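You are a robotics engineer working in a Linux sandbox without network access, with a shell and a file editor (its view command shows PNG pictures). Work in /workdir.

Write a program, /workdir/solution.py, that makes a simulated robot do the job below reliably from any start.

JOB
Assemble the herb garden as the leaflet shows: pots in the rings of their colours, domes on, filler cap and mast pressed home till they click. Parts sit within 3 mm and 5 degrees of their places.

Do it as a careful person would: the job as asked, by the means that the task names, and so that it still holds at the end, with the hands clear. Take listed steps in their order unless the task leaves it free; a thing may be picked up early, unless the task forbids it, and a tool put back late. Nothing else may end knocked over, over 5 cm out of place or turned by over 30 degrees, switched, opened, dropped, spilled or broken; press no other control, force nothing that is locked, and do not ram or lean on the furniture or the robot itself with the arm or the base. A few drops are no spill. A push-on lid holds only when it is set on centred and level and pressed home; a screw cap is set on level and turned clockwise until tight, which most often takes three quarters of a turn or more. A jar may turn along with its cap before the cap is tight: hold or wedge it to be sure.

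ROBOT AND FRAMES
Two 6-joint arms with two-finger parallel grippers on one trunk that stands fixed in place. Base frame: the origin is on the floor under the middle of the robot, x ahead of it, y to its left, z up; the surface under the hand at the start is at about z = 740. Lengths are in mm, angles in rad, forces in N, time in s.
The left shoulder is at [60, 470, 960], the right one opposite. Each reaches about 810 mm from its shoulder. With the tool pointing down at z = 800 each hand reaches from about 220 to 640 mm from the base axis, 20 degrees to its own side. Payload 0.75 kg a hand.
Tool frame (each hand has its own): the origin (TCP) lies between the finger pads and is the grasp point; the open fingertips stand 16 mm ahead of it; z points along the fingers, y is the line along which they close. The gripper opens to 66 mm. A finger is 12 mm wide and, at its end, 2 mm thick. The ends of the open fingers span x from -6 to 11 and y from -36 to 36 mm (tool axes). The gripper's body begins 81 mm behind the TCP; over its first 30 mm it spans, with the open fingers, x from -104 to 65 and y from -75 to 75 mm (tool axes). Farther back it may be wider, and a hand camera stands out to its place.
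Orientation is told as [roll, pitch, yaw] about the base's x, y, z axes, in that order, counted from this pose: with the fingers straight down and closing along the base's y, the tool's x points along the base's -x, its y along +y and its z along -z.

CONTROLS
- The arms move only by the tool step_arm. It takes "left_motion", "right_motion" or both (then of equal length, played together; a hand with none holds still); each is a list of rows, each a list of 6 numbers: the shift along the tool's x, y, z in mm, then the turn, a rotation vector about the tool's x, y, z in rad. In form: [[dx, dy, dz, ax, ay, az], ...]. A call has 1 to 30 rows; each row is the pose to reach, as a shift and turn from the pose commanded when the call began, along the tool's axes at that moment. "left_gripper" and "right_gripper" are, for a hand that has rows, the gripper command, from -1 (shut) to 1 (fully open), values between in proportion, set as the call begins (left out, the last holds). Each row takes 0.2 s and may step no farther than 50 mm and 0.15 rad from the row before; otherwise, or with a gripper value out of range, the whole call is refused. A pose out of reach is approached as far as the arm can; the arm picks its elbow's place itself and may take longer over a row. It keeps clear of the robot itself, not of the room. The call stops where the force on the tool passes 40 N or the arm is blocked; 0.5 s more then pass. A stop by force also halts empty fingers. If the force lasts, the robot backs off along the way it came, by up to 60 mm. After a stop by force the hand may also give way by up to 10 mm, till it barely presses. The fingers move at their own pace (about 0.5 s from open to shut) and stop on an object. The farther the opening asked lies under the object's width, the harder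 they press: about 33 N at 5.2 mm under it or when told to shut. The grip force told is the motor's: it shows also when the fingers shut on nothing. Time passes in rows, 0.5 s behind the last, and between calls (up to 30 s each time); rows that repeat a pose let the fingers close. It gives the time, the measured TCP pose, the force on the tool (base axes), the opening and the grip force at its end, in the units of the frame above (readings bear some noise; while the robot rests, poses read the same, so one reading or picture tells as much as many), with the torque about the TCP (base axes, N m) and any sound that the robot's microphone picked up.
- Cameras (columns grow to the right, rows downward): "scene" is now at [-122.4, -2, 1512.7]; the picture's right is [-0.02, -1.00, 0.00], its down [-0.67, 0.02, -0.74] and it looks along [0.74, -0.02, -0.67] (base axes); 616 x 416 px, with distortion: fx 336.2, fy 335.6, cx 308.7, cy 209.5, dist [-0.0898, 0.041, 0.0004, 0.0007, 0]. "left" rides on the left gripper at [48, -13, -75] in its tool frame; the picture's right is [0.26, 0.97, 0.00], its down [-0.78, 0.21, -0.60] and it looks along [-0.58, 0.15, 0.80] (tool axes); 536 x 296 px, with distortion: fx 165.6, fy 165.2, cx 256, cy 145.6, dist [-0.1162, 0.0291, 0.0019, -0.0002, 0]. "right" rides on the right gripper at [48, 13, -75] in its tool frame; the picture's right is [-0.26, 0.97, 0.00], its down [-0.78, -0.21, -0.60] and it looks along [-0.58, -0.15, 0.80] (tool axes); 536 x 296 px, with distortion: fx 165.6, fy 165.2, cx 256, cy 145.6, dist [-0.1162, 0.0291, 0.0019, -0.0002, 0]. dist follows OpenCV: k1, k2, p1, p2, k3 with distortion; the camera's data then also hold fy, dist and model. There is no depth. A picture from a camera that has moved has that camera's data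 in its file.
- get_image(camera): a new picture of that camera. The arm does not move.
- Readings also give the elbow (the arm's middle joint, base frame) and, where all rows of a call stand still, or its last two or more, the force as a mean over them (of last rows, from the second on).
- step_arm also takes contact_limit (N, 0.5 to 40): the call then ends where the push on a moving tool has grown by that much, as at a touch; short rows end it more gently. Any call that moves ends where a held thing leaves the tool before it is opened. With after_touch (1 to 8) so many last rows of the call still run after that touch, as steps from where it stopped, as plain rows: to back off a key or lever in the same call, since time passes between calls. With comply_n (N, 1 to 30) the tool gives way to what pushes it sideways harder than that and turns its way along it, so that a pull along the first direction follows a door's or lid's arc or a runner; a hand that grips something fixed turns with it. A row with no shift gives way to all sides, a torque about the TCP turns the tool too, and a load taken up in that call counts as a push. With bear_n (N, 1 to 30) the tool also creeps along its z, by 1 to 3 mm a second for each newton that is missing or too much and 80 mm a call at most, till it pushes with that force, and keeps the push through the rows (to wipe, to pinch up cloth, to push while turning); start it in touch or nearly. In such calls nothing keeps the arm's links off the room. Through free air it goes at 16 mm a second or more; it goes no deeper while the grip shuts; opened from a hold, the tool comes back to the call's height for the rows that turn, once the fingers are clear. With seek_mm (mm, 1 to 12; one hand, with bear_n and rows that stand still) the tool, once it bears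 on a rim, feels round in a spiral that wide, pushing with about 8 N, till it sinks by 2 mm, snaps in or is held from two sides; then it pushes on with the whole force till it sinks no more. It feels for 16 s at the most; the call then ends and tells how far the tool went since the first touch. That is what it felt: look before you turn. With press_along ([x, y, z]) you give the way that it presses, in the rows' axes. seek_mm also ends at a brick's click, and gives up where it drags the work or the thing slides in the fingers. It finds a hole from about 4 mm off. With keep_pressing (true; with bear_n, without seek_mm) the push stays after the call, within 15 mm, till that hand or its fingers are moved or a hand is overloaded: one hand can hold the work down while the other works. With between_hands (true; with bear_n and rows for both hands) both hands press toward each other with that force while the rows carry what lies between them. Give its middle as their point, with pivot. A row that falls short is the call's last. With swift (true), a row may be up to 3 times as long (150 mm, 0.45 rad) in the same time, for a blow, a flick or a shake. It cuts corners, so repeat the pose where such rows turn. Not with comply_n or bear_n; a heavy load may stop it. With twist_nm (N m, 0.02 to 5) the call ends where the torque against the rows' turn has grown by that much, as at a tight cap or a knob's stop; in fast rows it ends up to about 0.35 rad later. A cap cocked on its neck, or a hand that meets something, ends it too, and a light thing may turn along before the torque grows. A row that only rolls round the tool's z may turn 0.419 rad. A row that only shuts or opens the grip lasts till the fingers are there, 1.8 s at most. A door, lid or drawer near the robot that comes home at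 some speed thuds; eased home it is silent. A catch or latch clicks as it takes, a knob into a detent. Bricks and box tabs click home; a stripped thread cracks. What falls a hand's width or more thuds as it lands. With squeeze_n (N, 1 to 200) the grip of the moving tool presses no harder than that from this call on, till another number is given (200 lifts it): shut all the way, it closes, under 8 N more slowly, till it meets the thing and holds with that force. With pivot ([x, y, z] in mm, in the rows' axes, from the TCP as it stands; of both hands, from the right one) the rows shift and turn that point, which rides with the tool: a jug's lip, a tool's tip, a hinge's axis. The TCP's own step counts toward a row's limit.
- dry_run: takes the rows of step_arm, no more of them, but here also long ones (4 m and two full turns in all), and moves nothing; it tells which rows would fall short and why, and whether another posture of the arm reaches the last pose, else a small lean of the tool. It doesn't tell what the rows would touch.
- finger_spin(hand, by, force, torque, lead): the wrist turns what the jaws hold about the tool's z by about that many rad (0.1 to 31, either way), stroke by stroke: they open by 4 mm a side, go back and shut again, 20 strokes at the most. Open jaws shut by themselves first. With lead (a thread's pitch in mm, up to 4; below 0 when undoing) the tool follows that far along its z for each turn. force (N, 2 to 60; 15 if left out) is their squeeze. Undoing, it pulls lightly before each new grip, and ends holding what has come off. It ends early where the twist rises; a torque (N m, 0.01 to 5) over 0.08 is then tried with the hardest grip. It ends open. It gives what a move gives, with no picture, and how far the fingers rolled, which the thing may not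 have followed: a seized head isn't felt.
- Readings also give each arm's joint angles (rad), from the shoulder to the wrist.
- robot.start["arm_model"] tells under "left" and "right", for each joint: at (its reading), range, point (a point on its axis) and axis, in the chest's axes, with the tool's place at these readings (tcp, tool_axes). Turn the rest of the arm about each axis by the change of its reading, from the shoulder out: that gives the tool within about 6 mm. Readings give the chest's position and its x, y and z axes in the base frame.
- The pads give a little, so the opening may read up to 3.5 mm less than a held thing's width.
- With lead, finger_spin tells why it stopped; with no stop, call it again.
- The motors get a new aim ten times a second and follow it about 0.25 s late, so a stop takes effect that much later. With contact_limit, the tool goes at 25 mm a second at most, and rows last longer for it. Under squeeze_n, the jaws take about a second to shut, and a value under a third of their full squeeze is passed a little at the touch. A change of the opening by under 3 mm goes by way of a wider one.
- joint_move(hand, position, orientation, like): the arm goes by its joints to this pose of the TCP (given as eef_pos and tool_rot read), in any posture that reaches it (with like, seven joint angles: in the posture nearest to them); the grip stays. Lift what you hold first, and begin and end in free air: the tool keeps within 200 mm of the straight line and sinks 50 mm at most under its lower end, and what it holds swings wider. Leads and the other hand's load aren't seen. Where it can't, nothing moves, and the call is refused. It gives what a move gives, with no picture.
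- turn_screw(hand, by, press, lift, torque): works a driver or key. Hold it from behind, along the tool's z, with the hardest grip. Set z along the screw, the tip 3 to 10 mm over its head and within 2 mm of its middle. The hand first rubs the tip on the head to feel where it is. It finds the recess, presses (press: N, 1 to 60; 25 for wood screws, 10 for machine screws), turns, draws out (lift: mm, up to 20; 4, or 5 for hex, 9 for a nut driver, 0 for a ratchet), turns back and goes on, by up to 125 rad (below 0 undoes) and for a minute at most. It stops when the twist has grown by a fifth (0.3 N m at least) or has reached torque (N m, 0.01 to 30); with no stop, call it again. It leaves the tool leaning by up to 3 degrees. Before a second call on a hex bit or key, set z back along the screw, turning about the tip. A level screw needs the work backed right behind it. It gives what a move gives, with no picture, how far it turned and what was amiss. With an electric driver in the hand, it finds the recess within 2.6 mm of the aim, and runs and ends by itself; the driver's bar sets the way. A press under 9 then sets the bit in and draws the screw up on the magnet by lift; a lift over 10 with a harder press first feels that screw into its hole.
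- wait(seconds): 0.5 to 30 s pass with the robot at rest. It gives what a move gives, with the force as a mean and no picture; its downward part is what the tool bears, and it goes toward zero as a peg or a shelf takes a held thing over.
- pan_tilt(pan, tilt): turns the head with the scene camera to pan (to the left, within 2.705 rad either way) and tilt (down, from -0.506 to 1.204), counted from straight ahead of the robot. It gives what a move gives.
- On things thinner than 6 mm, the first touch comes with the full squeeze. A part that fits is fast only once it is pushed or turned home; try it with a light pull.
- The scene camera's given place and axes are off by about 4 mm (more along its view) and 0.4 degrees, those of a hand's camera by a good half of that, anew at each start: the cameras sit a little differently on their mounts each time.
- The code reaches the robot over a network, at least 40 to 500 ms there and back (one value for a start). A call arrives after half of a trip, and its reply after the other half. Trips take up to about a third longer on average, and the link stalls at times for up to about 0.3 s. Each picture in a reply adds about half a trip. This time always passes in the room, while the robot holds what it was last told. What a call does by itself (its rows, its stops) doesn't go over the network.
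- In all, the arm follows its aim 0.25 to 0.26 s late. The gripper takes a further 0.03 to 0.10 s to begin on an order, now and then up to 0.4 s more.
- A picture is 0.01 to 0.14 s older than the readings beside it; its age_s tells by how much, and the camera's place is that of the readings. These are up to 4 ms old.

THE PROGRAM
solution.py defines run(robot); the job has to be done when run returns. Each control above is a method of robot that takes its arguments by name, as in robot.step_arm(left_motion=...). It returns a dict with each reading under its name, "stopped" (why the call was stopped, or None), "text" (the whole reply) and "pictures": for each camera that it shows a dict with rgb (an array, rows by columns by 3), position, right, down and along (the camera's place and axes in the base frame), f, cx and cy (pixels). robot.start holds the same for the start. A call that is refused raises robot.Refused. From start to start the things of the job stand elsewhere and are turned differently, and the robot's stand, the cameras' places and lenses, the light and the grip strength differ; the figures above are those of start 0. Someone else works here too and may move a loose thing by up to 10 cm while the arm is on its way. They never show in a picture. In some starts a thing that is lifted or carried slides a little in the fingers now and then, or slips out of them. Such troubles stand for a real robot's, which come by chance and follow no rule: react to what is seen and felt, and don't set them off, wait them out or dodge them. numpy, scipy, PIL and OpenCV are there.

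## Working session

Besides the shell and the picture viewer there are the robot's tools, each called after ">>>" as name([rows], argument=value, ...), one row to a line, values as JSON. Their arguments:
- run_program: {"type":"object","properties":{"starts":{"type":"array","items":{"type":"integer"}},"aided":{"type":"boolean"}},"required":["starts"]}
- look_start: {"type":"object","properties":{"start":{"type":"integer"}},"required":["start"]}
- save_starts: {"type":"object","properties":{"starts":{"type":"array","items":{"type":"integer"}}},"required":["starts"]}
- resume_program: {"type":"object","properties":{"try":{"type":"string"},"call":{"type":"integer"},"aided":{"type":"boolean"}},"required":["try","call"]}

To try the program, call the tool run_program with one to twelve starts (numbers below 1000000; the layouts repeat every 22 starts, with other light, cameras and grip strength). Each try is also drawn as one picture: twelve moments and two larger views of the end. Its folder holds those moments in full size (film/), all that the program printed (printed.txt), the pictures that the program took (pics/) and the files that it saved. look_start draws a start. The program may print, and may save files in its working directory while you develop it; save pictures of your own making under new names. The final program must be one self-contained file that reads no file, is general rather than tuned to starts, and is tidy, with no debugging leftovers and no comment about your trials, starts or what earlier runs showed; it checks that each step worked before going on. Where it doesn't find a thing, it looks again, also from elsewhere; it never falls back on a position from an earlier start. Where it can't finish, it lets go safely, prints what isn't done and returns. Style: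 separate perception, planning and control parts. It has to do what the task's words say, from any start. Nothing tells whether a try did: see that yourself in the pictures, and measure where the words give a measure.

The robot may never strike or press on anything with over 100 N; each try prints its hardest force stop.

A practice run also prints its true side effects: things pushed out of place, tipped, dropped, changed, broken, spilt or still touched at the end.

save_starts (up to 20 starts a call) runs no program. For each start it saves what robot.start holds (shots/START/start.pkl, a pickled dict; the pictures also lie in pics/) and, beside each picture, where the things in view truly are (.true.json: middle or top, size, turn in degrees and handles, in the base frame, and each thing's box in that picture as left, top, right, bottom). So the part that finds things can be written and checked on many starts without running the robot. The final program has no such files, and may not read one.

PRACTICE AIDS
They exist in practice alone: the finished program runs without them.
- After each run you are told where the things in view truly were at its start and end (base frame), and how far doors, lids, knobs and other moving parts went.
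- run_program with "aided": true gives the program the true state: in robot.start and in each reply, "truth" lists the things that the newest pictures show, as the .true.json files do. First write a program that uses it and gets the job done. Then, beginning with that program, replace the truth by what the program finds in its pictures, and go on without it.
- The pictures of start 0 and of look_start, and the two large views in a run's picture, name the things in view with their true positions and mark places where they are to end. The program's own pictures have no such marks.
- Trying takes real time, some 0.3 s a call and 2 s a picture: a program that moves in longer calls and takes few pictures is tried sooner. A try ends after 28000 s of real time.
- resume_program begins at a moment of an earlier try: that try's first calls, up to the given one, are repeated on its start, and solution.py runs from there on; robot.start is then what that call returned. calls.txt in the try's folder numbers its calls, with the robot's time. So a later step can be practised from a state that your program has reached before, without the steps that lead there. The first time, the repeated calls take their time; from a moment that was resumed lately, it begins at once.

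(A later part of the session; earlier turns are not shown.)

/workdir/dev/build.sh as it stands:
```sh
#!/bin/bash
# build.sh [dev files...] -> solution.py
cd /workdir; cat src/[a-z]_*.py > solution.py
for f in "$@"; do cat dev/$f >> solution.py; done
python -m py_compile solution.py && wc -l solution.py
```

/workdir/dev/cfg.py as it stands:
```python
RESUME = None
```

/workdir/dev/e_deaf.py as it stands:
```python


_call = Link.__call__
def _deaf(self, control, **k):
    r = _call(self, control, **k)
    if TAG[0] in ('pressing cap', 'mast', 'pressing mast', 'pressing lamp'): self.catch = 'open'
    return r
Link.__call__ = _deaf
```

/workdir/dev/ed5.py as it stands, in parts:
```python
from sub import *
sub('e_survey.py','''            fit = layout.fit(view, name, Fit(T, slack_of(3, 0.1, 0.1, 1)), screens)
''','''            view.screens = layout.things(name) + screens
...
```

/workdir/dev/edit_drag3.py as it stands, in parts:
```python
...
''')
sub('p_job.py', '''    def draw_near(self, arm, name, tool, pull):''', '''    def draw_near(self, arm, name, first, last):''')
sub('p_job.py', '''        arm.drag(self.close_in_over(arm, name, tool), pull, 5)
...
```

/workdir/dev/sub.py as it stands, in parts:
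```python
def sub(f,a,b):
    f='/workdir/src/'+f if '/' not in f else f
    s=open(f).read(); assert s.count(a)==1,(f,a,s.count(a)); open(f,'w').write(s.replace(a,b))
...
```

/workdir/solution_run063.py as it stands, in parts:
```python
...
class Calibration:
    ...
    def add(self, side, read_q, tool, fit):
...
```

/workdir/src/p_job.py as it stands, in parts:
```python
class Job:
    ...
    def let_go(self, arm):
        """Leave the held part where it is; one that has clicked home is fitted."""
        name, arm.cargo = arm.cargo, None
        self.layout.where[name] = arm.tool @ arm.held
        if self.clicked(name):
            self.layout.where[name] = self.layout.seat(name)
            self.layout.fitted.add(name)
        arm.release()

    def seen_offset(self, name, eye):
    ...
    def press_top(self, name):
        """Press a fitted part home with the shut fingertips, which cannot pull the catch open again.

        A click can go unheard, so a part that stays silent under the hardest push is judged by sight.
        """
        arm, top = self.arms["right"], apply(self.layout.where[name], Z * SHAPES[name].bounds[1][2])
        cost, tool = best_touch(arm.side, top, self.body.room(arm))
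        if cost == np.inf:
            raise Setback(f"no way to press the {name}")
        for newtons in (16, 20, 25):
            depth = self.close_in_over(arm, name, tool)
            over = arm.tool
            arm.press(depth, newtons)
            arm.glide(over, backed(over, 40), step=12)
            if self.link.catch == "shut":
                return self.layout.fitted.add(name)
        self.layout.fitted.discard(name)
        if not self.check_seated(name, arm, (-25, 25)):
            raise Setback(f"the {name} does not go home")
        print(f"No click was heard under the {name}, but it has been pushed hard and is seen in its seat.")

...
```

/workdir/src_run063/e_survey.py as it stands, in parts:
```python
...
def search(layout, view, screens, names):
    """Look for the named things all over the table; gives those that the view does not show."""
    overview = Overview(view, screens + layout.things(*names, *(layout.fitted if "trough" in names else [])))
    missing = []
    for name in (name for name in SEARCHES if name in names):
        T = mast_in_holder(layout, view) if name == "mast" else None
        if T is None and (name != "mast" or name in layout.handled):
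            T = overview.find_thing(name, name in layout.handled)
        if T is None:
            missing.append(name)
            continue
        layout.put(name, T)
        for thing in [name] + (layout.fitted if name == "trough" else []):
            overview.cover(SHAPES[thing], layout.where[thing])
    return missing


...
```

```bash
cd /workdir/dev; python - <<'EOF'
from sub import sub
sub('e_survey.py','''for thing in [name] + (layout.fitted if name == "trough" else []):''','''for thing in (name, *(layout.fitted if name == "trough" else [])):''')
sub('p_job.py','''                return self.layout.fitted.add(name)
''','''                self.layout.fitted.add(name)
                return
''')
sub('p_job.py','''(16, 20, 25)''','''(16, 19, 22, 25)''')
EOF
sed -n 140,165p ../src/e_survey.py; ./build.sh devlib.py cfg.py e_deaf.py
```

```text
    return levelled(fit.T, TABLE_Z + 8) if fit.support > 0.65 else None


def search(layout, view, screens, names):
    """Look for the named things all over the table; gives those that the view does not show."""
    overview = Overview(view, screens + layout.things(*names, *(layout.fitted if "trough" in names else [])))
    missing = []
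    for name in (name for name in SEARCHES if name in names):
        T = mast_in_holder(layout, view) if name == "mast" else None
        if T is None and (name != "mast" or name in layout.handled):
            T = overview.find_thing(name, name in layout.handled)
        if T is None:
            missing.append(name)
            continue
        layout.put(name, T)
        for thing in (name, *(layout.fitted if name == "trough" else [])):
            overview.cover(SHAPES[thing], layout.where[thing])
    return missing


def hunches(layout, view, screens, name):
    """The poses at which the view hints that a thing stands, where glare or shade keeps it from showing plainly."""
    if name == "mast":
        return [lifted(layout.where["holder"], 8)] if "holder" in layout.where else []
    yaws, least = SEARCHES[name]
    fits = Overview(view, screens + layout.things()).find(SHAPES[name], 0, yaws, least - 0.25, 0.2)
2604 solution.py
```

>>> run_program(starts=[571,578,1101,1102,1103,1104], aided=true)

```text
start 571: the program ran to its end; ended at 1078 s after 583 calls; force stops 0; side effects: none; picture: runs/066_start571/film.png
truly, at the start (base frame, mm): herb trough middle [499.0, -17.0, 776.0], turned -76.0 degrees; float gauge middle [325.0, -158.0, 781.0], turned -91.0 degrees; pot deck middle [478.0, 298.0, 755.0], turned -100.0 degrees; basil pot middle [378.0, -398.0, 777.0], turned -96.0 degrees; seedling dome middle [463.0, -465.0, 761.0], turned -62.0 degrees; thyme pot middle [553.0, -227.0, 777.0], turned -91.0 degrees; seedling dome middle [701.0, -354.0, 761.0], turned -64.0 degrees; sage pot middle [378.0, -323.0, 777.0], turned -84.0 degrees; seedling dome middle [655.0, -461.0, 761.0], turned -107.0 degrees; grow lamp middle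 [658.0, 328.0, 755.0], turned -102.0 degrees; filler cap middle [538.0, -308.0, 748.0], turned -112.0 degrees; lamp mast middle [643.0, -267.0, 863.0], turned -91.0 degrees
truly, at the end (base frame, mm): herb trough middle [379.0, 6.0, 776.0], turned -89.0 degrees; float gauge middle [392.0, -98.0, 791.0], turned -120.0 degrees; pot deck middle [361.0, 6.0, 817.0], turned -90.0 degrees; basil pot middle [374.0, 99.0, 799.0], turned -124.0 degrees; seedling dome middle [375.0, -34.0, 834.0], turned -11.0 degrees; thyme pot middle [374.0, 33.0, 799.0], turned -78.0 degrees; seedling dome middle [374.0, 33.0, 834.0], turned -33.0 degrees; sage pot middle [375.0, -34.0, 799.0], turned -53.0 degrees; seedling dome middle [374.0, 99.0, 834.0], turned -45.0 degrees; grow lamp middle [409.0, 6.0, 976.0], turned -90.0 degrees; filler cap middle [334.0, -98.0, 817.0], turned -97.0 degrees; lamp mast middle [448.0, 7.0, 877.0], turned 0.0 degrees; mast holder middle [642.0, -269.0, 760.0], turned -91.0 degrees
The herb garden is assembled.

start 578: the program ran to its end; ended at 821 s after 562 calls; force stops 0; side effects: none; picture: runs/066_start578/film.png
truly, at the start (base frame, mm): herb trough middle [506.0, -43.0, 776.0], turned -97.0 degrees; float gauge middle [521.0, -230.0, 781.0], turned -79.0 degrees; pot deck middle [405.0, 277.0, 755.0], turned -57.0 degrees; basil pot middle [402.0, -430.0, 777.0], turned -68.0 degrees; seedling dome middle [510.0, -444.0, 761.0], turned -105.0 degrees; thyme pot middle [591.0, -267.0, 777.0], turned -84.0 degrees; seedling dome middle [614.0, -347.0, 761.0], turned -104.0 degrees; sage pot middle [483.0, -300.0, 777.0], turned -86.0 degrees; seedling dome middle [697.0, -449.0, 761.0], turned -68.0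 degrees; grow lamp middle [612.0, 315.0, 755.0], turned -96.0 degrees; filler cap middle [536.0, -365.0, 748.0], turned -86.0 degrees; lamp mast middle [686.0, -256.0, 863.0], turned -83.0 degrees; mast holder middle [686.0, -256.0, 760.0], turned -83.0 degrees
truly, at the end (base frame, mm): herb trough middle [381.0, -23.0, 776.0], turned -102.0 degrees; float gauge middle [370.0, -127.0, 791.0], turned -46.0 degrees; pot deck middle [364.0, -19.0, 817.0], turned -102.0 degrees; basil pot middle [396.0, 69.0, 799.0], turned 23.0 degrees; seedling dome middle [396.0, 68.0, 834.0], turned -93.0 degrees; thyme pot middle [382.0, 4.0, 799.0], turned -56.0 degrees; seedling dome middle [368.0, -61.0, 834.0], turned -70.0 degrees; sage pot middle [369.0, -61.0, 799.0], turned -51.0 degrees; seedling dome middle [382.0, 3.0, 834.0], turned -6.0 degrees; grow lamp middle [410.0, -30.0, 976.0], turned -102.0 degrees; filler cap middle [315.0, -115.0, 817.0], turned -38.0 degrees; lamp mast middle [449.0, -38.0, 877.0], turned -12.0 degrees
The herb garden is assembled.

start 1101: the program ran to its end; ended at 970 s after 536 calls; force stops 0; side effects: none; picture: runs/066_start1101/film.png
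truly, at the start (base frame, mm): herb trough middle [578.0, -9.0, 776.0], turned -82.0 degrees; float gauge middle [429.0, -175.0, 781.0], turned -70.0 degrees; pot deck middle [418.0, 308.0, 755.0], turned -95.0 degrees; basil pot middle [369.0, -361.0, 777.0], turned -88.0 degrees; seedling dome middle [455.0, -408.0, 761.0], turned -126.0 degrees; thyme pot middle [561.0, -229.0, 777.0], turned -110.0 degrees; seedling dome middle [692.0, -324.0, 761.0], turned -63.0 degrees; sage pot middle [477.0, -305.0, 777.0], turned -96.0 degrees; seedling dome middle [548.0, -461.0, 761.0], turned -74.0 degrees; grow lamp middle [574.0, 283.0, 755.0], turned -84.0 degrees; filler cap middle [608.0, -333.0, 748.0], turned -74.0 degrees; lamp mast middle [672.0, -215.0, 863.0], turned -88.0 degrees
truly, at the end (base frame, mm): herb trough middle [376.0, 1.0, 776.0], turned -90.0 degrees; float gauge middle [387.0, -103.0, 791.0], turned -127.0 degrees; pot deck middle [358.0, 1.0, 817.0], turned -90.0 degrees; basil pot middle [372.0, 93.0, 799.0], turned -123.0 degrees; seedling dome middle [371.0, 93.0, 834.0], turned -50.0 degrees; thyme pot middle [372.0, 26.0, 799.0], turned -78.0 degrees; seedling dome middle [371.0, -39.0, 834.0], turned -18.0 degrees; sage pot middle [372.0, -40.0, 799.0], turned -48.0 degrees; seedling dome middle [372.0, 26.0, 834.0], turned -14.0 degrees; grow lamp middle [405.0, 1.0, 976.0], turned -90.0 degrees; filler cap middle [330.0, -103.0, 817.0], turned -28.0 degrees; lamp mast middle [445.0, 1.0, 877.0], turned 0.0 degrees
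deck, attempt 1: the deck is not where it was
The herb garden is assembled.

start 1102: the program ran to its end; ended at 1082 s after 636 calls; force stops 0; side effects: none; picture: runs/066_start1102/film.png
truly, at the start (base frame, mm): herb trough middle [554.0, -40.0, 776.0], turned -98.0 degrees; float gauge middle [399.0, -166.0, 781.0], turned -75.0 degrees; pot deck middle [471.0, 287.0, 755.0], turned -86.0 degrees; basil pot middle [349.0, -330.0, 777.0], turned -96.0 degrees; seedling dome middle [539.0, -436.0, 761.0], turned -66.0 degrees; thyme pot middle [550.0, -269.0, 777.0], turned -87.0 degrees; seedling dome middle [641.0, -344.0, 761.0], turned -107.0 degrees; sage pot middle [468.0, -301.0, 777.0], turned -97.0 degrees; seedling dome middle [624.0, -476.0, 761.0], turned -109.0 degrees; grow lamp middle [696.0, 271.0, 755.0], turned -59.0 degrees; filler cap middle [424.0, -383.0, 748.0], turned -55.0 degrees; lamp mast middle [635.0, -245.0, 863.0], turned -90.0 degrees; mast holder middle [635.0, -245.0, 760.0], turned -90.0 degrees
truly, at the end (base frame, mm): herb trough middle [382.0, -11.0, 776.0], turned -102.0 degrees; float gauge middle [371.0, -116.0, 791.0], turned -56.0 degrees; pot deck middle [363.0, -7.0, 817.0], turned -102.0 degrees; basil pot middle [396.0, 81.0, 799.0], turned 15.0 degrees; seedling dome middle [382.0, 17.0, 834.0], turned -3.0 degrees; thyme pot middle [382.0, 16.0, 799.0], turned -68.0 degrees; seedling dome middle [395.0, 80.0, 834.0], turned -45.0 degrees; sage pot middle [368.0, -49.0, 799.0], turned -81.0 degrees; seedling dome middle [368.0, -50.0, 834.0], turned -60.0 degrees; grow lamp middle [411.0, -18.0, 976.0], turned -102.0 degrees; filler cap middle [315.0, -103.0, 817.0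], turned -23.0 degrees; lamp mast middle [450.0, -25.0, 877.0], turned -12.0 degrees
mast, attempt 1: the mast does not line up with its seat
The herb garden is assembled.

start 1103: the program ran to its end; ended at 982 s after 510 calls; force stops 0; side effects: none; picture: runs/066_start1103/film.png
truly, at the start (base frame, mm): herb trough middle [566.0, -15.0, 776.0], turned -78.0 degrees; float gauge middle [366.0, -146.0, 781.0], turned -120.0 degrees; pot deck middle [396.0, 311.0, 755.0], turned -101.0 degrees; basil pot middle [358.0, -292.0, 777.0], turned -51.0 degrees; seedling dome middle [462.0, -457.0, 761.0], turned -56.0 degrees; thyme pot middle [540.0, -260.0, 777.0], turned -75.0 degrees; seedling dome middle [677.0, -347.0, 761.0], turned -92.0 degrees; sage pot middle [451.0, -299.0, 777.0], turned -87.0 degrees; seedling dome middle [621.0, -469.0, 761.0], turned -109.0 degrees; grow lamp middle [629.0, 341.0, 755.0], turned -100.0 degrees; filler cap middle [598.0, -364.0, 748.0], turned -92.0 degrees; lamp mast middle [647.0, -253.0, 863.0], turned -104.0 degrees; mast holder middle [647.0, -253.0, 760.0], turned -104.0 degrees
truly, at the end (base frame, mm): herb trough middle [379.0, -2.0, 776.0], turned -90.0 degrees; float gauge middle [390.0, -106.0, 791.0], turned 165.0 degrees; pot deck middle [361.0, -1.0, 817.0], turned -90.0 degrees; basil pot middle [375.0, 92.0, 799.0], turned 39.0 degrees; seedling dome middle [374.0, 91.0, 834.0], turned -14.0 degrees; thyme pot middle [375.0, 25.0, 799.0], turned -48.0 degrees; seedling dome middle [375.0, -41.0, 834.0], turned -61.0 degrees; sage pot middle [375.0, -41.0, 799.0], turned -58.0 degrees; seedling dome middle [374.0, 24.0, 834.0], turned -48.0 degrees; grow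 lamp middle [408.0, -2.0, 976.0], turned -90.0 degrees; filler cap middle [333.0, -105.0, 817.0], turned -47.0 degrees; lamp mast middle [448.0, -2.0, 877.0], turned 0.0 degrees
The herb garden is assembled.

start 1104: the program ran to its end; ended at 769 s after 545 calls; force stops 0; side effects: none; picture: runs/066_start1104/film.png
truly, at the start (base frame, mm): herb trough middle [579.0, -43.0, 776.0], turned -94.0 degrees; float gauge middle [502.0, -223.0, 781.0], turned -84.0 degrees; pot deck middle [454.0, 285.0, 755.0], turned -65.0 degrees; basil pot middle [361.0, -415.0, 777.0], turned -59.0 degrees; seedling dome middle [454.0, -475.0, 761.0], turned -100.0 degrees; thyme pot middle [560.0, -296.0, 777.0], turned -91.0 degrees; seedling dome middle [647.0, -357.0, 761.0], turned -73.0 degrees; sage pot middle [389.0, -240.0, 777.0], turned -109.0 degrees; seedling dome middle [531.0, -421.0, 761.0], turned -90.0 degrees; grow lamp middle [665.0, 276.0, 755.0], turned -104.0 degrees; filler cap middle [572.0, -358.0, 748.0], turned -92.0 degrees; lamp mast middle [639.0, -245.0, 863.0], turned -91.0 degrees; mast holder middle [639.0, -245.0, 760.0], turned -91.0 degrees
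truly, at the end (base frame, mm): herb trough middle [378.0, -25.0, 776.0], turned -108.0 degrees; float gauge middle [356.0, -127.0, 791.0], turned -95.0 degrees; pot deck middle [360.0, -20.0, 817.0], turned -108.0 degrees; basil pot middle [402.0, 63.0, 799.0], turned 56.0 degrees; seedling dome middle [361.0, -62.0, 834.0], turned -44.0 degrees; thyme pot middle [381.0, 0.0, 799.0], turned -33.0 degrees; seedling dome middle [382.0, 0.0, 834.0], turned -32.0 degrees; sage pot middle [361.0, -62.0, 799.0], turned -97.0 degrees; seedling dome middle [401.0, 63.0, 834.0], turned -4.0 degrees; grow lamp middle [406.0, -35.0, 976.0], turned -108.0 degrees; filler cap middle [301.0, -110.0, 817.0], turned -110.0 degrees; lamp mast middle [444.0, -47.0, 877.0], turned -18.0 degrees
The herb garden is assembled.
```

```bash
cd /workdir; for s in 571 578 1101 1102 1103 1104; do echo "## $s"; awk '/^== /{p=($0~/pressing/)} p' runs/066_start$s/log.txt | grep -E "^==|seated|heard|SETBACK|attempt" | cut -c1-100 | sed 's/, but it.*//'; done; echo; awk '/^== mast:/{p=1} /^== pressing mast/{p=0} p' runs/066_start1102/log.txt | cut -c1-210
```

```text
## 571
== pressing cap: call 136, t=280
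v73 seated [ 0.12 -0.49 0.14 0.66 0.3 0. ] trough 0.64/233 | deck 0.89/88 | cap 0.95/66
No click was heard under the cap
== pressing mast: call 453, t=847
v215 seated [ 0.23 0.1 0.53 -0.2 -0.13 -0.43] trough 0.92/141 | mast 0.71/127 | mast 0.69/123
No click was heard under the mast
== pressing lamp: call 534, t=994
v254 seated [ 0.14 0.39 -0.05 0.87 -0.02 -0.01] trough 0.00/0 | mast 0.81/32 | lamp 0.92/151
No click was heard under the lamp
## 578
== pressing cap: call 137, t=224
v71 seated [ 0.6 -0.2 0.47 -0.15 0.9 -0. ] trough 0.87/305 | deck 0.94/113 | cap 0.96/65
No click was heard under the cap
== pressing mast: call 415, t=615
v199 seated [ 0.36 0.26 0.54 -0.12 -0.17 -0.36] trough 0.98/134 | mast 0.94/168
No click was heard under the mast
== pressing lamp: call 519, t=764
v248 seated [ 0.4 0.01 0.33 0.85 -0.46 0.22] trough 0.00/0 | mast 0.96/57 | lamp 0.92/166
No click was heard under the lamp
## 1101
== pressing cap: call 147, t=292
v76 seated [ 0.2 0.24 0.78 0.47 0.28 -0. ] trough 0.90/299 | deck 0.93/97 | cap 0.83/52
No click was heard under the cap
== pressing mast: call 399, t=747
v192 seated [ 0.24 0.16 0.52 -0. -0.21 -0.49] trough 0.94/150 | mast 0.82/147
No click was heard under the mast
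== pressing lamp: call 489, t=894
v231 seated [ 0.22 0.25 -0.27 1.22 -0.24 0.07] trough 0.00/0 | mast 0.88/40 | lamp 0.95/158
No click was heard under the lamp
## 1102
== pressing cap: call 154, t=279
v81 seated [ 0.14 -0.27 0.64 0.45 0.68 -0. ] trough 0.80/279 | deck 0.78/90 | cap 0.95/64
No click was heard under the cap
== pressing mast: call 460, t=806
v222 seated [ 0.2 0.14 0.8 -0.47 -0.37 -0.37] trough 0.97/131 | mast 0.81/145
No click was heard under the mast
== pressing lamp: call 586, t=1005
v282 seated [ 0.2 0.06 -0.08 1.07 -0.06 0.19] trough 0.00/0 | mast 0.80/53 | lamp 0.96/164
No click was heard under the lamp
## 1103
== pressing cap: call 130, t=276
v68 seated [ 0.02 -0.51 -0.12 0.02 0.44 -0. ] trough 0.66/244 | deck 0.92/96 | cap 0.96/67
No click was heard under the cap
== pressing mast: call 393, t=768
v187 seated [ 0.15 0.12 0.63 -0.11 -0.07 -0.45] trough 0.94/153 | mast 0.70/130 | mast 0.70/129
No click was heard under the mast
== pressing lamp: call 466, t=905
v222 seated [-0.07 0.15 -0.4 1.15 -0.41 -0.37] trough 0.00/0 | mast 0.98/34 | lamp 0.89/156
No click was heard under the lamp
## 1104
== pressing cap: call 169, t=243
v87 seated [ 0.33 -0.16 0.5 0.29 0.64 -0. ] trough 0.81/283 | deck 0.85/128 | cap 0.96/65
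No click was heard under the cap
== pressing mast: call 423, t=603
v201 seated [-0.08 0.12 0.2 -0.12 -0.37 0.19] trough 0.95/204 | mast 0.72/129 | mast 0.73/130
No click was heard under the mast
== pressing lamp: call 496, t=708
v238 seated [ 0.06 0.11 -0.12 0.39 0.34 0.14] trough 0.00/0 | mast 0.90/75 | lamp 0.86/151
No click was heard under the lamp

== mast: call 377, t=658
v171 close_in mast [-0.87 -1.23 -1.2 0.04 0.14 0. ] lean 40 holder 0.94/76 | mast 0.88/98 | mast 0.78/95 | mast 0.80/96 | mast 0.86/112
v172 holds mast opening 15.2 tilt 0.7 slip [-1.19 -0.99 0.97] 1.5 mast 0.89/99
v173 holds mast opening 15.2 tilt 1.2 slip [-0.84 0.29 0.59] 1.5 mast 0.69/69 | mast 0.78/75 | mast 0.78/76 | mast 0.46/48 | mast 0.33/42
v174 off [ 3.27 -6.44 66.53] rot [-1.29 1.27 0.16] F [0.9, 0.7, 0.2] trough 0.94/174 | mast 0.78/134 | mast 0.81/140 TRUE [ 8. -1.35 65. ] tilt 3
v175 off [13.49 -3.6 66.09] rot [-3.33 0.85 0.31] F [-0.1, -0.2, 0.9] trough 0.96/133 | mast 0.78/163 | mast 0.80/165 TRUE [ 8.21 -2.32 64. ] tilt 4
v176 holds mast opening 15.2 tilt 4.9 slip [ 3.17 0.46 -2.5 ] 4.3 mast 0.72/72 | mast 0.87/90 | mast 0.87/90 | mast 0.54/61 | mast 0.54/62 | mast 0.88/90
v177 off [-10.26 -1.86 55.95] rot [ 3.36 1.32 -0.03] F [1.4, 2.1, 1.6] trough 0.86/115 | mast 0.44/91 | mast 0.72/148 | mast 0.73/150 TRUE [-3.38 -0.7 53. ] tilt 3
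v178 off [-1.18 0.98 60.7 ] rot [ 0.29 -0.37 -0.28] F [0.2, 0.9, 1.5] trough 0.97/134 | mast 0.75/156 | mast 0.75/157 TRUE [-0.24 -1.05 57. ] tilt 2
v179 off [-0.2 2.28 56.38] rot [ 0.13 -0.18 0.07] F [0.9, 1.6, 1.6] trough 0.99/132 | mast 0.75/158 | mast 0.76/161 TRUE [ 0.53 0.13 53. ] tilt 2
v180 off [-1.51 1.58 57.26] rot [0.36 0.04 0.06] F [0.2, 0.7, 1.6] trough 0.98/130 | mast 0.77/165 | mast 0.77/164 TRUE [-0.44 -0.08 54. ] tilt 2
v181 off [-1.38 0.8 57.1 ] rot [0.09 0.06 0.07] F [-2.5, -1.8, 0.8] trough 0.96/127 | mast 0.74/157 | mast 0.75/158 TRUE [-1.21 -1.26 54. ] tilt 2
v182 off [ 1.05 -0.8 52.3 ] rot [-0.14 0.37 0.53] F [0.5, 0.1, -0.4] trough 0.97/127 | mast 0.79/170 | mast 0.79/172 TRUE [ 0.95 -1.82 50. ] tilt 2
v183 off [ 1.62 -2.59 52.67] rot [-0.37 0.42 -0.12] F [-0.3, 0.1, -1.2] trough 0.98/125 | mast 0.76/160 | mast 0.75/157 TRUE [ 0.39 -3.99 51. ] tilt 2
v184 off [ 0.29 -0.18 56.96] rot [-0.2 -0.03 0.1 ] F [2.6, 2.0, 0.9] trough 0.98/129 | mast 0.79/168 | mast 0.79/168 TRUE [-0.03 -2.03 55. ] tilt 3
v185 off [ 1.64 2.78 55.4 ] rot [-0.5 -1.82 0.26] F [2.0, 2.2, 0.3] trough 0.93/163 | mast 0.79/139 | mast 0.75/134 TRUE [-0.03 -2.03 54. ] tilt 3
v186 off [-0.4 0.49 61.32] rot [ 0.31 -0.58 -0.04] F [1.0, 1.7, 1.7] trough 0.94/170 | mast 0.81/140 TRUE [-0.03 -2.03 60. ] tilt 1
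v187 off [ 0.31 0.22 57.07] rot [ 0.11 -0.02 -0.07] F [-1.4, -1.9, -0.4] trough 0.92/163 | mast 0.79/144 | mast 0.78/138 TRUE [ 1.51 0.34 56. ] tilt 1
v188 off [ 2.34 2.19 55.88] rot [-0.3 -0.28 -0.37] F [-2.3, -1.0, 0.2] trough 0.95/120 | mast 0.70/145 | mast 0.71/146 TRUE [ 1.51 0.34 56. ] tilt 1
mast, attempt 1: the mast does not line up with its seat
SETBACK
v189 holds mast opening 15.2 tilt 2.0 slip [ 0.33 0.12 -0.25] 0.3 mast 0.93/100
v190 holds mast opening 15.2 tilt 2.2 slip [-0.05 -0.03 0.04] 0.1 mast 0.94/102
== mast1: call 432, t=748
v191 search ['trough', 'holder'] missing []
v192 holds mast opening 15.2 tilt 0.1 slip [ 0.17 0.09 -0.09] 0.1 mast 0.84/85
v193 off [-0.22 5.65 69.75] rot [ 0.1 -0.56 0.6 ] F [0.3, 0.3, 0.4] trough 0.96/173 | mast 0.84/140 TRUE [-1.07 2.86 69. ] tilt 1
v194 off [-3.4 3.98 68.66] rot [ 1.08 -0.2 0.63] F [0.4, -0.2, 0.3] trough 0.97/131 | mast 0.79/164 | mast 0.82/169 TRUE [-1.07 2.86 67. ] tilt 1
v195 holds mast opening 15.2 tilt 0.5 slip [-0.13 -0.09 0.12] 0.2 mast 0.95/104
v196 off [-0.39 -0.28 58.77] rot [-0.23 0.29 0. ] F [0.6, 0.3, 0.6] trough 0.97/121 | mast 0.76/159 | mast 0.76/159 TRUE [-0.44 -0.08 57. ] tilt 0
v197 off [-0.04 -0.78 57.48] rot [-0.34 0.32 0.14] F [-0.1, 0.5, 0.7] trough 0.94/159 | mast 0.83/145 TRUE [-0.24 -1.05 56. ] tilt 0
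v198 holds mast opening 15.2 tilt 3.0 slip [-1.12 -0.32 1.13] 1.5 mast 0.82/89
v199 off [-1.59 -0.3 42.62] rot [-0.04 0.04 -0.23] F [0.9, 1.6, 0.9] trough 0.94/154 | mast 0.81/157 TRUE [-0.44 -0.08 40. ] tilt 0
v200 holds mast opening 15.2 tilt 2.2 slip [ 1.04 0.36 -0.93] 0.7 mast 0.81/89
v201 off [-1.17 -0.45 28.01] rot [-0.18 -0.04 -0.21] F [1.1, 0.1, 1.2] trough 0.93/154 | mast 0.72/148 | mast 0.72/148 TRUE [-0.44 -0.08 25. ] tilt 0
v202 holds mast opening 15.2 tilt 1.5 slip [ 0.21 0.08 -0.33] 0.4 mast 0.83/91
v203 off [-2.48 -0.35 12.76] rot [0.61 0.18 0.02] F [0.6, 0.2, 1.4] trough 0.94/154 | mast 0.62/135 | mast 0.64/138 TRUE [ 0.53 0.13 10. ] tilt 0
INSERT mast True
[455 step_arm] ['heard: snap']
PRESS 12.8 12 moved [ 1.09 -0.79 -10.66] F [1.0, 0.8, 7.7] open
v204 seated [ 0.09 0.06 -0.05 -0.17 -0. -0.25] trough 0.94/154 | mast 0.77/149 | mast 0.77/151
```

```bash
cd /workdir/dev; ./build.sh; cd ..; cp solution.py solution_run067.py; rm -rf src_run067; cp -r src src_run067; diff solution.py solution_run063.py | head -60; awk 'length>120' solution.py | wc -l; grep -n -E "open\(|pickle|truth|imwrite|\.save|import " solution.py; grep -n "print(" solution.py; (cd dev; python unused.py 2>&1 | tail -5)
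```

```text
2456 solution.py
857c857
<         self.fitted = set()
---
>         self.fitted = []
1086c1086
<         for thing in (name, *(layout.fitted if name == "trough" else [])):
---
>         for thing in [name] + (layout.fitted if name == "trough" else []):
2286c2286
<             self.layout.fitted.add(name)
---
>             self.layout.fitted.append(name)
2305c2305
<                 self.layout.fitted.add(name)
---
>                 self.layout.fitted.append(name)
2328,2331c2328
<         """Press a fitted part home with the shut fingertips, which cannot pull the catch open again.
< 
<         A click can go unheard, so a part that stays silent under the hardest push is judged by sight.
<         """
---
>         """Press a fitted part home with the shut fingertips, which cannot pull the catch open again."""
2336,2347c2333,2338
<         for newtons in (16, 19, 22, 25):
<             depth = self.close_in_over(arm, name, tool)
<             over = arm.tool
<             arm.press(depth, newtons)
<             arm.glide(over, backed(over, 40), step=12)
<             if self.link.catch == "shut":
<                 self.layout.fitted.add(name)
<                 return
<         self.layout.fitted.discard(name)
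<         if not self.check_seated(name, arm, (-25, 25)):
<             raise Setback(f"the {name} does not go home")
<         print(f"No click was heard under the {name}, but it has been pushed hard and is seen in its seat.")
---
>         depth = self.close_in_over(arm, name, tool)
>         over = arm.tool
>         arm.press(depth, 16)
>         arm.glide(over, backed(over, 40), step=12)
>         if self.link.catch == "open":
>             raise Setback(f"no click under the {name}")
0
6:import itertools
7:import re
8:from contextlib import suppress
9:from functools import cached_property, partial
11:import cv2
12:import numpy as np
13:from numpy.linalg import inv
14:from scipy.linalg import block_diag
15:from scipy.spatial import ConvexHull
16:from scipy.spatial.distance import cdist
17:from scipy.spatial.transform import Rotation
649:    def is_open(self, pixels):
669:        seen &= view.is_open(view.project(points))
700:        likeness = (drop / (np.abs(drop) + 0.4)).clip(0) * self.view.is_open(line[:, 2:-2])
970:        samples = view.sample(log, pixels[view.is_open(pixels)][None])[0]
999:            self.plans[colour, z] = np.where(self.view.is_open(pixels), self.view.sample(known, pixels), 0.15)
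2347:        print(f"No click was heard under the {name}, but it has been pushed hard and is seen in its seat.")
2419:                print(f"While backing off: {setback}")
2431:                print(f"{title}, attempt {attempt}: {setback}")
2452:        print("Not done: " + ", ".join(undone) if undone else "The herb garden is assembled.")
default never set likely_starts count
default never set clear_spots count
unused __len__
unused __call__
```

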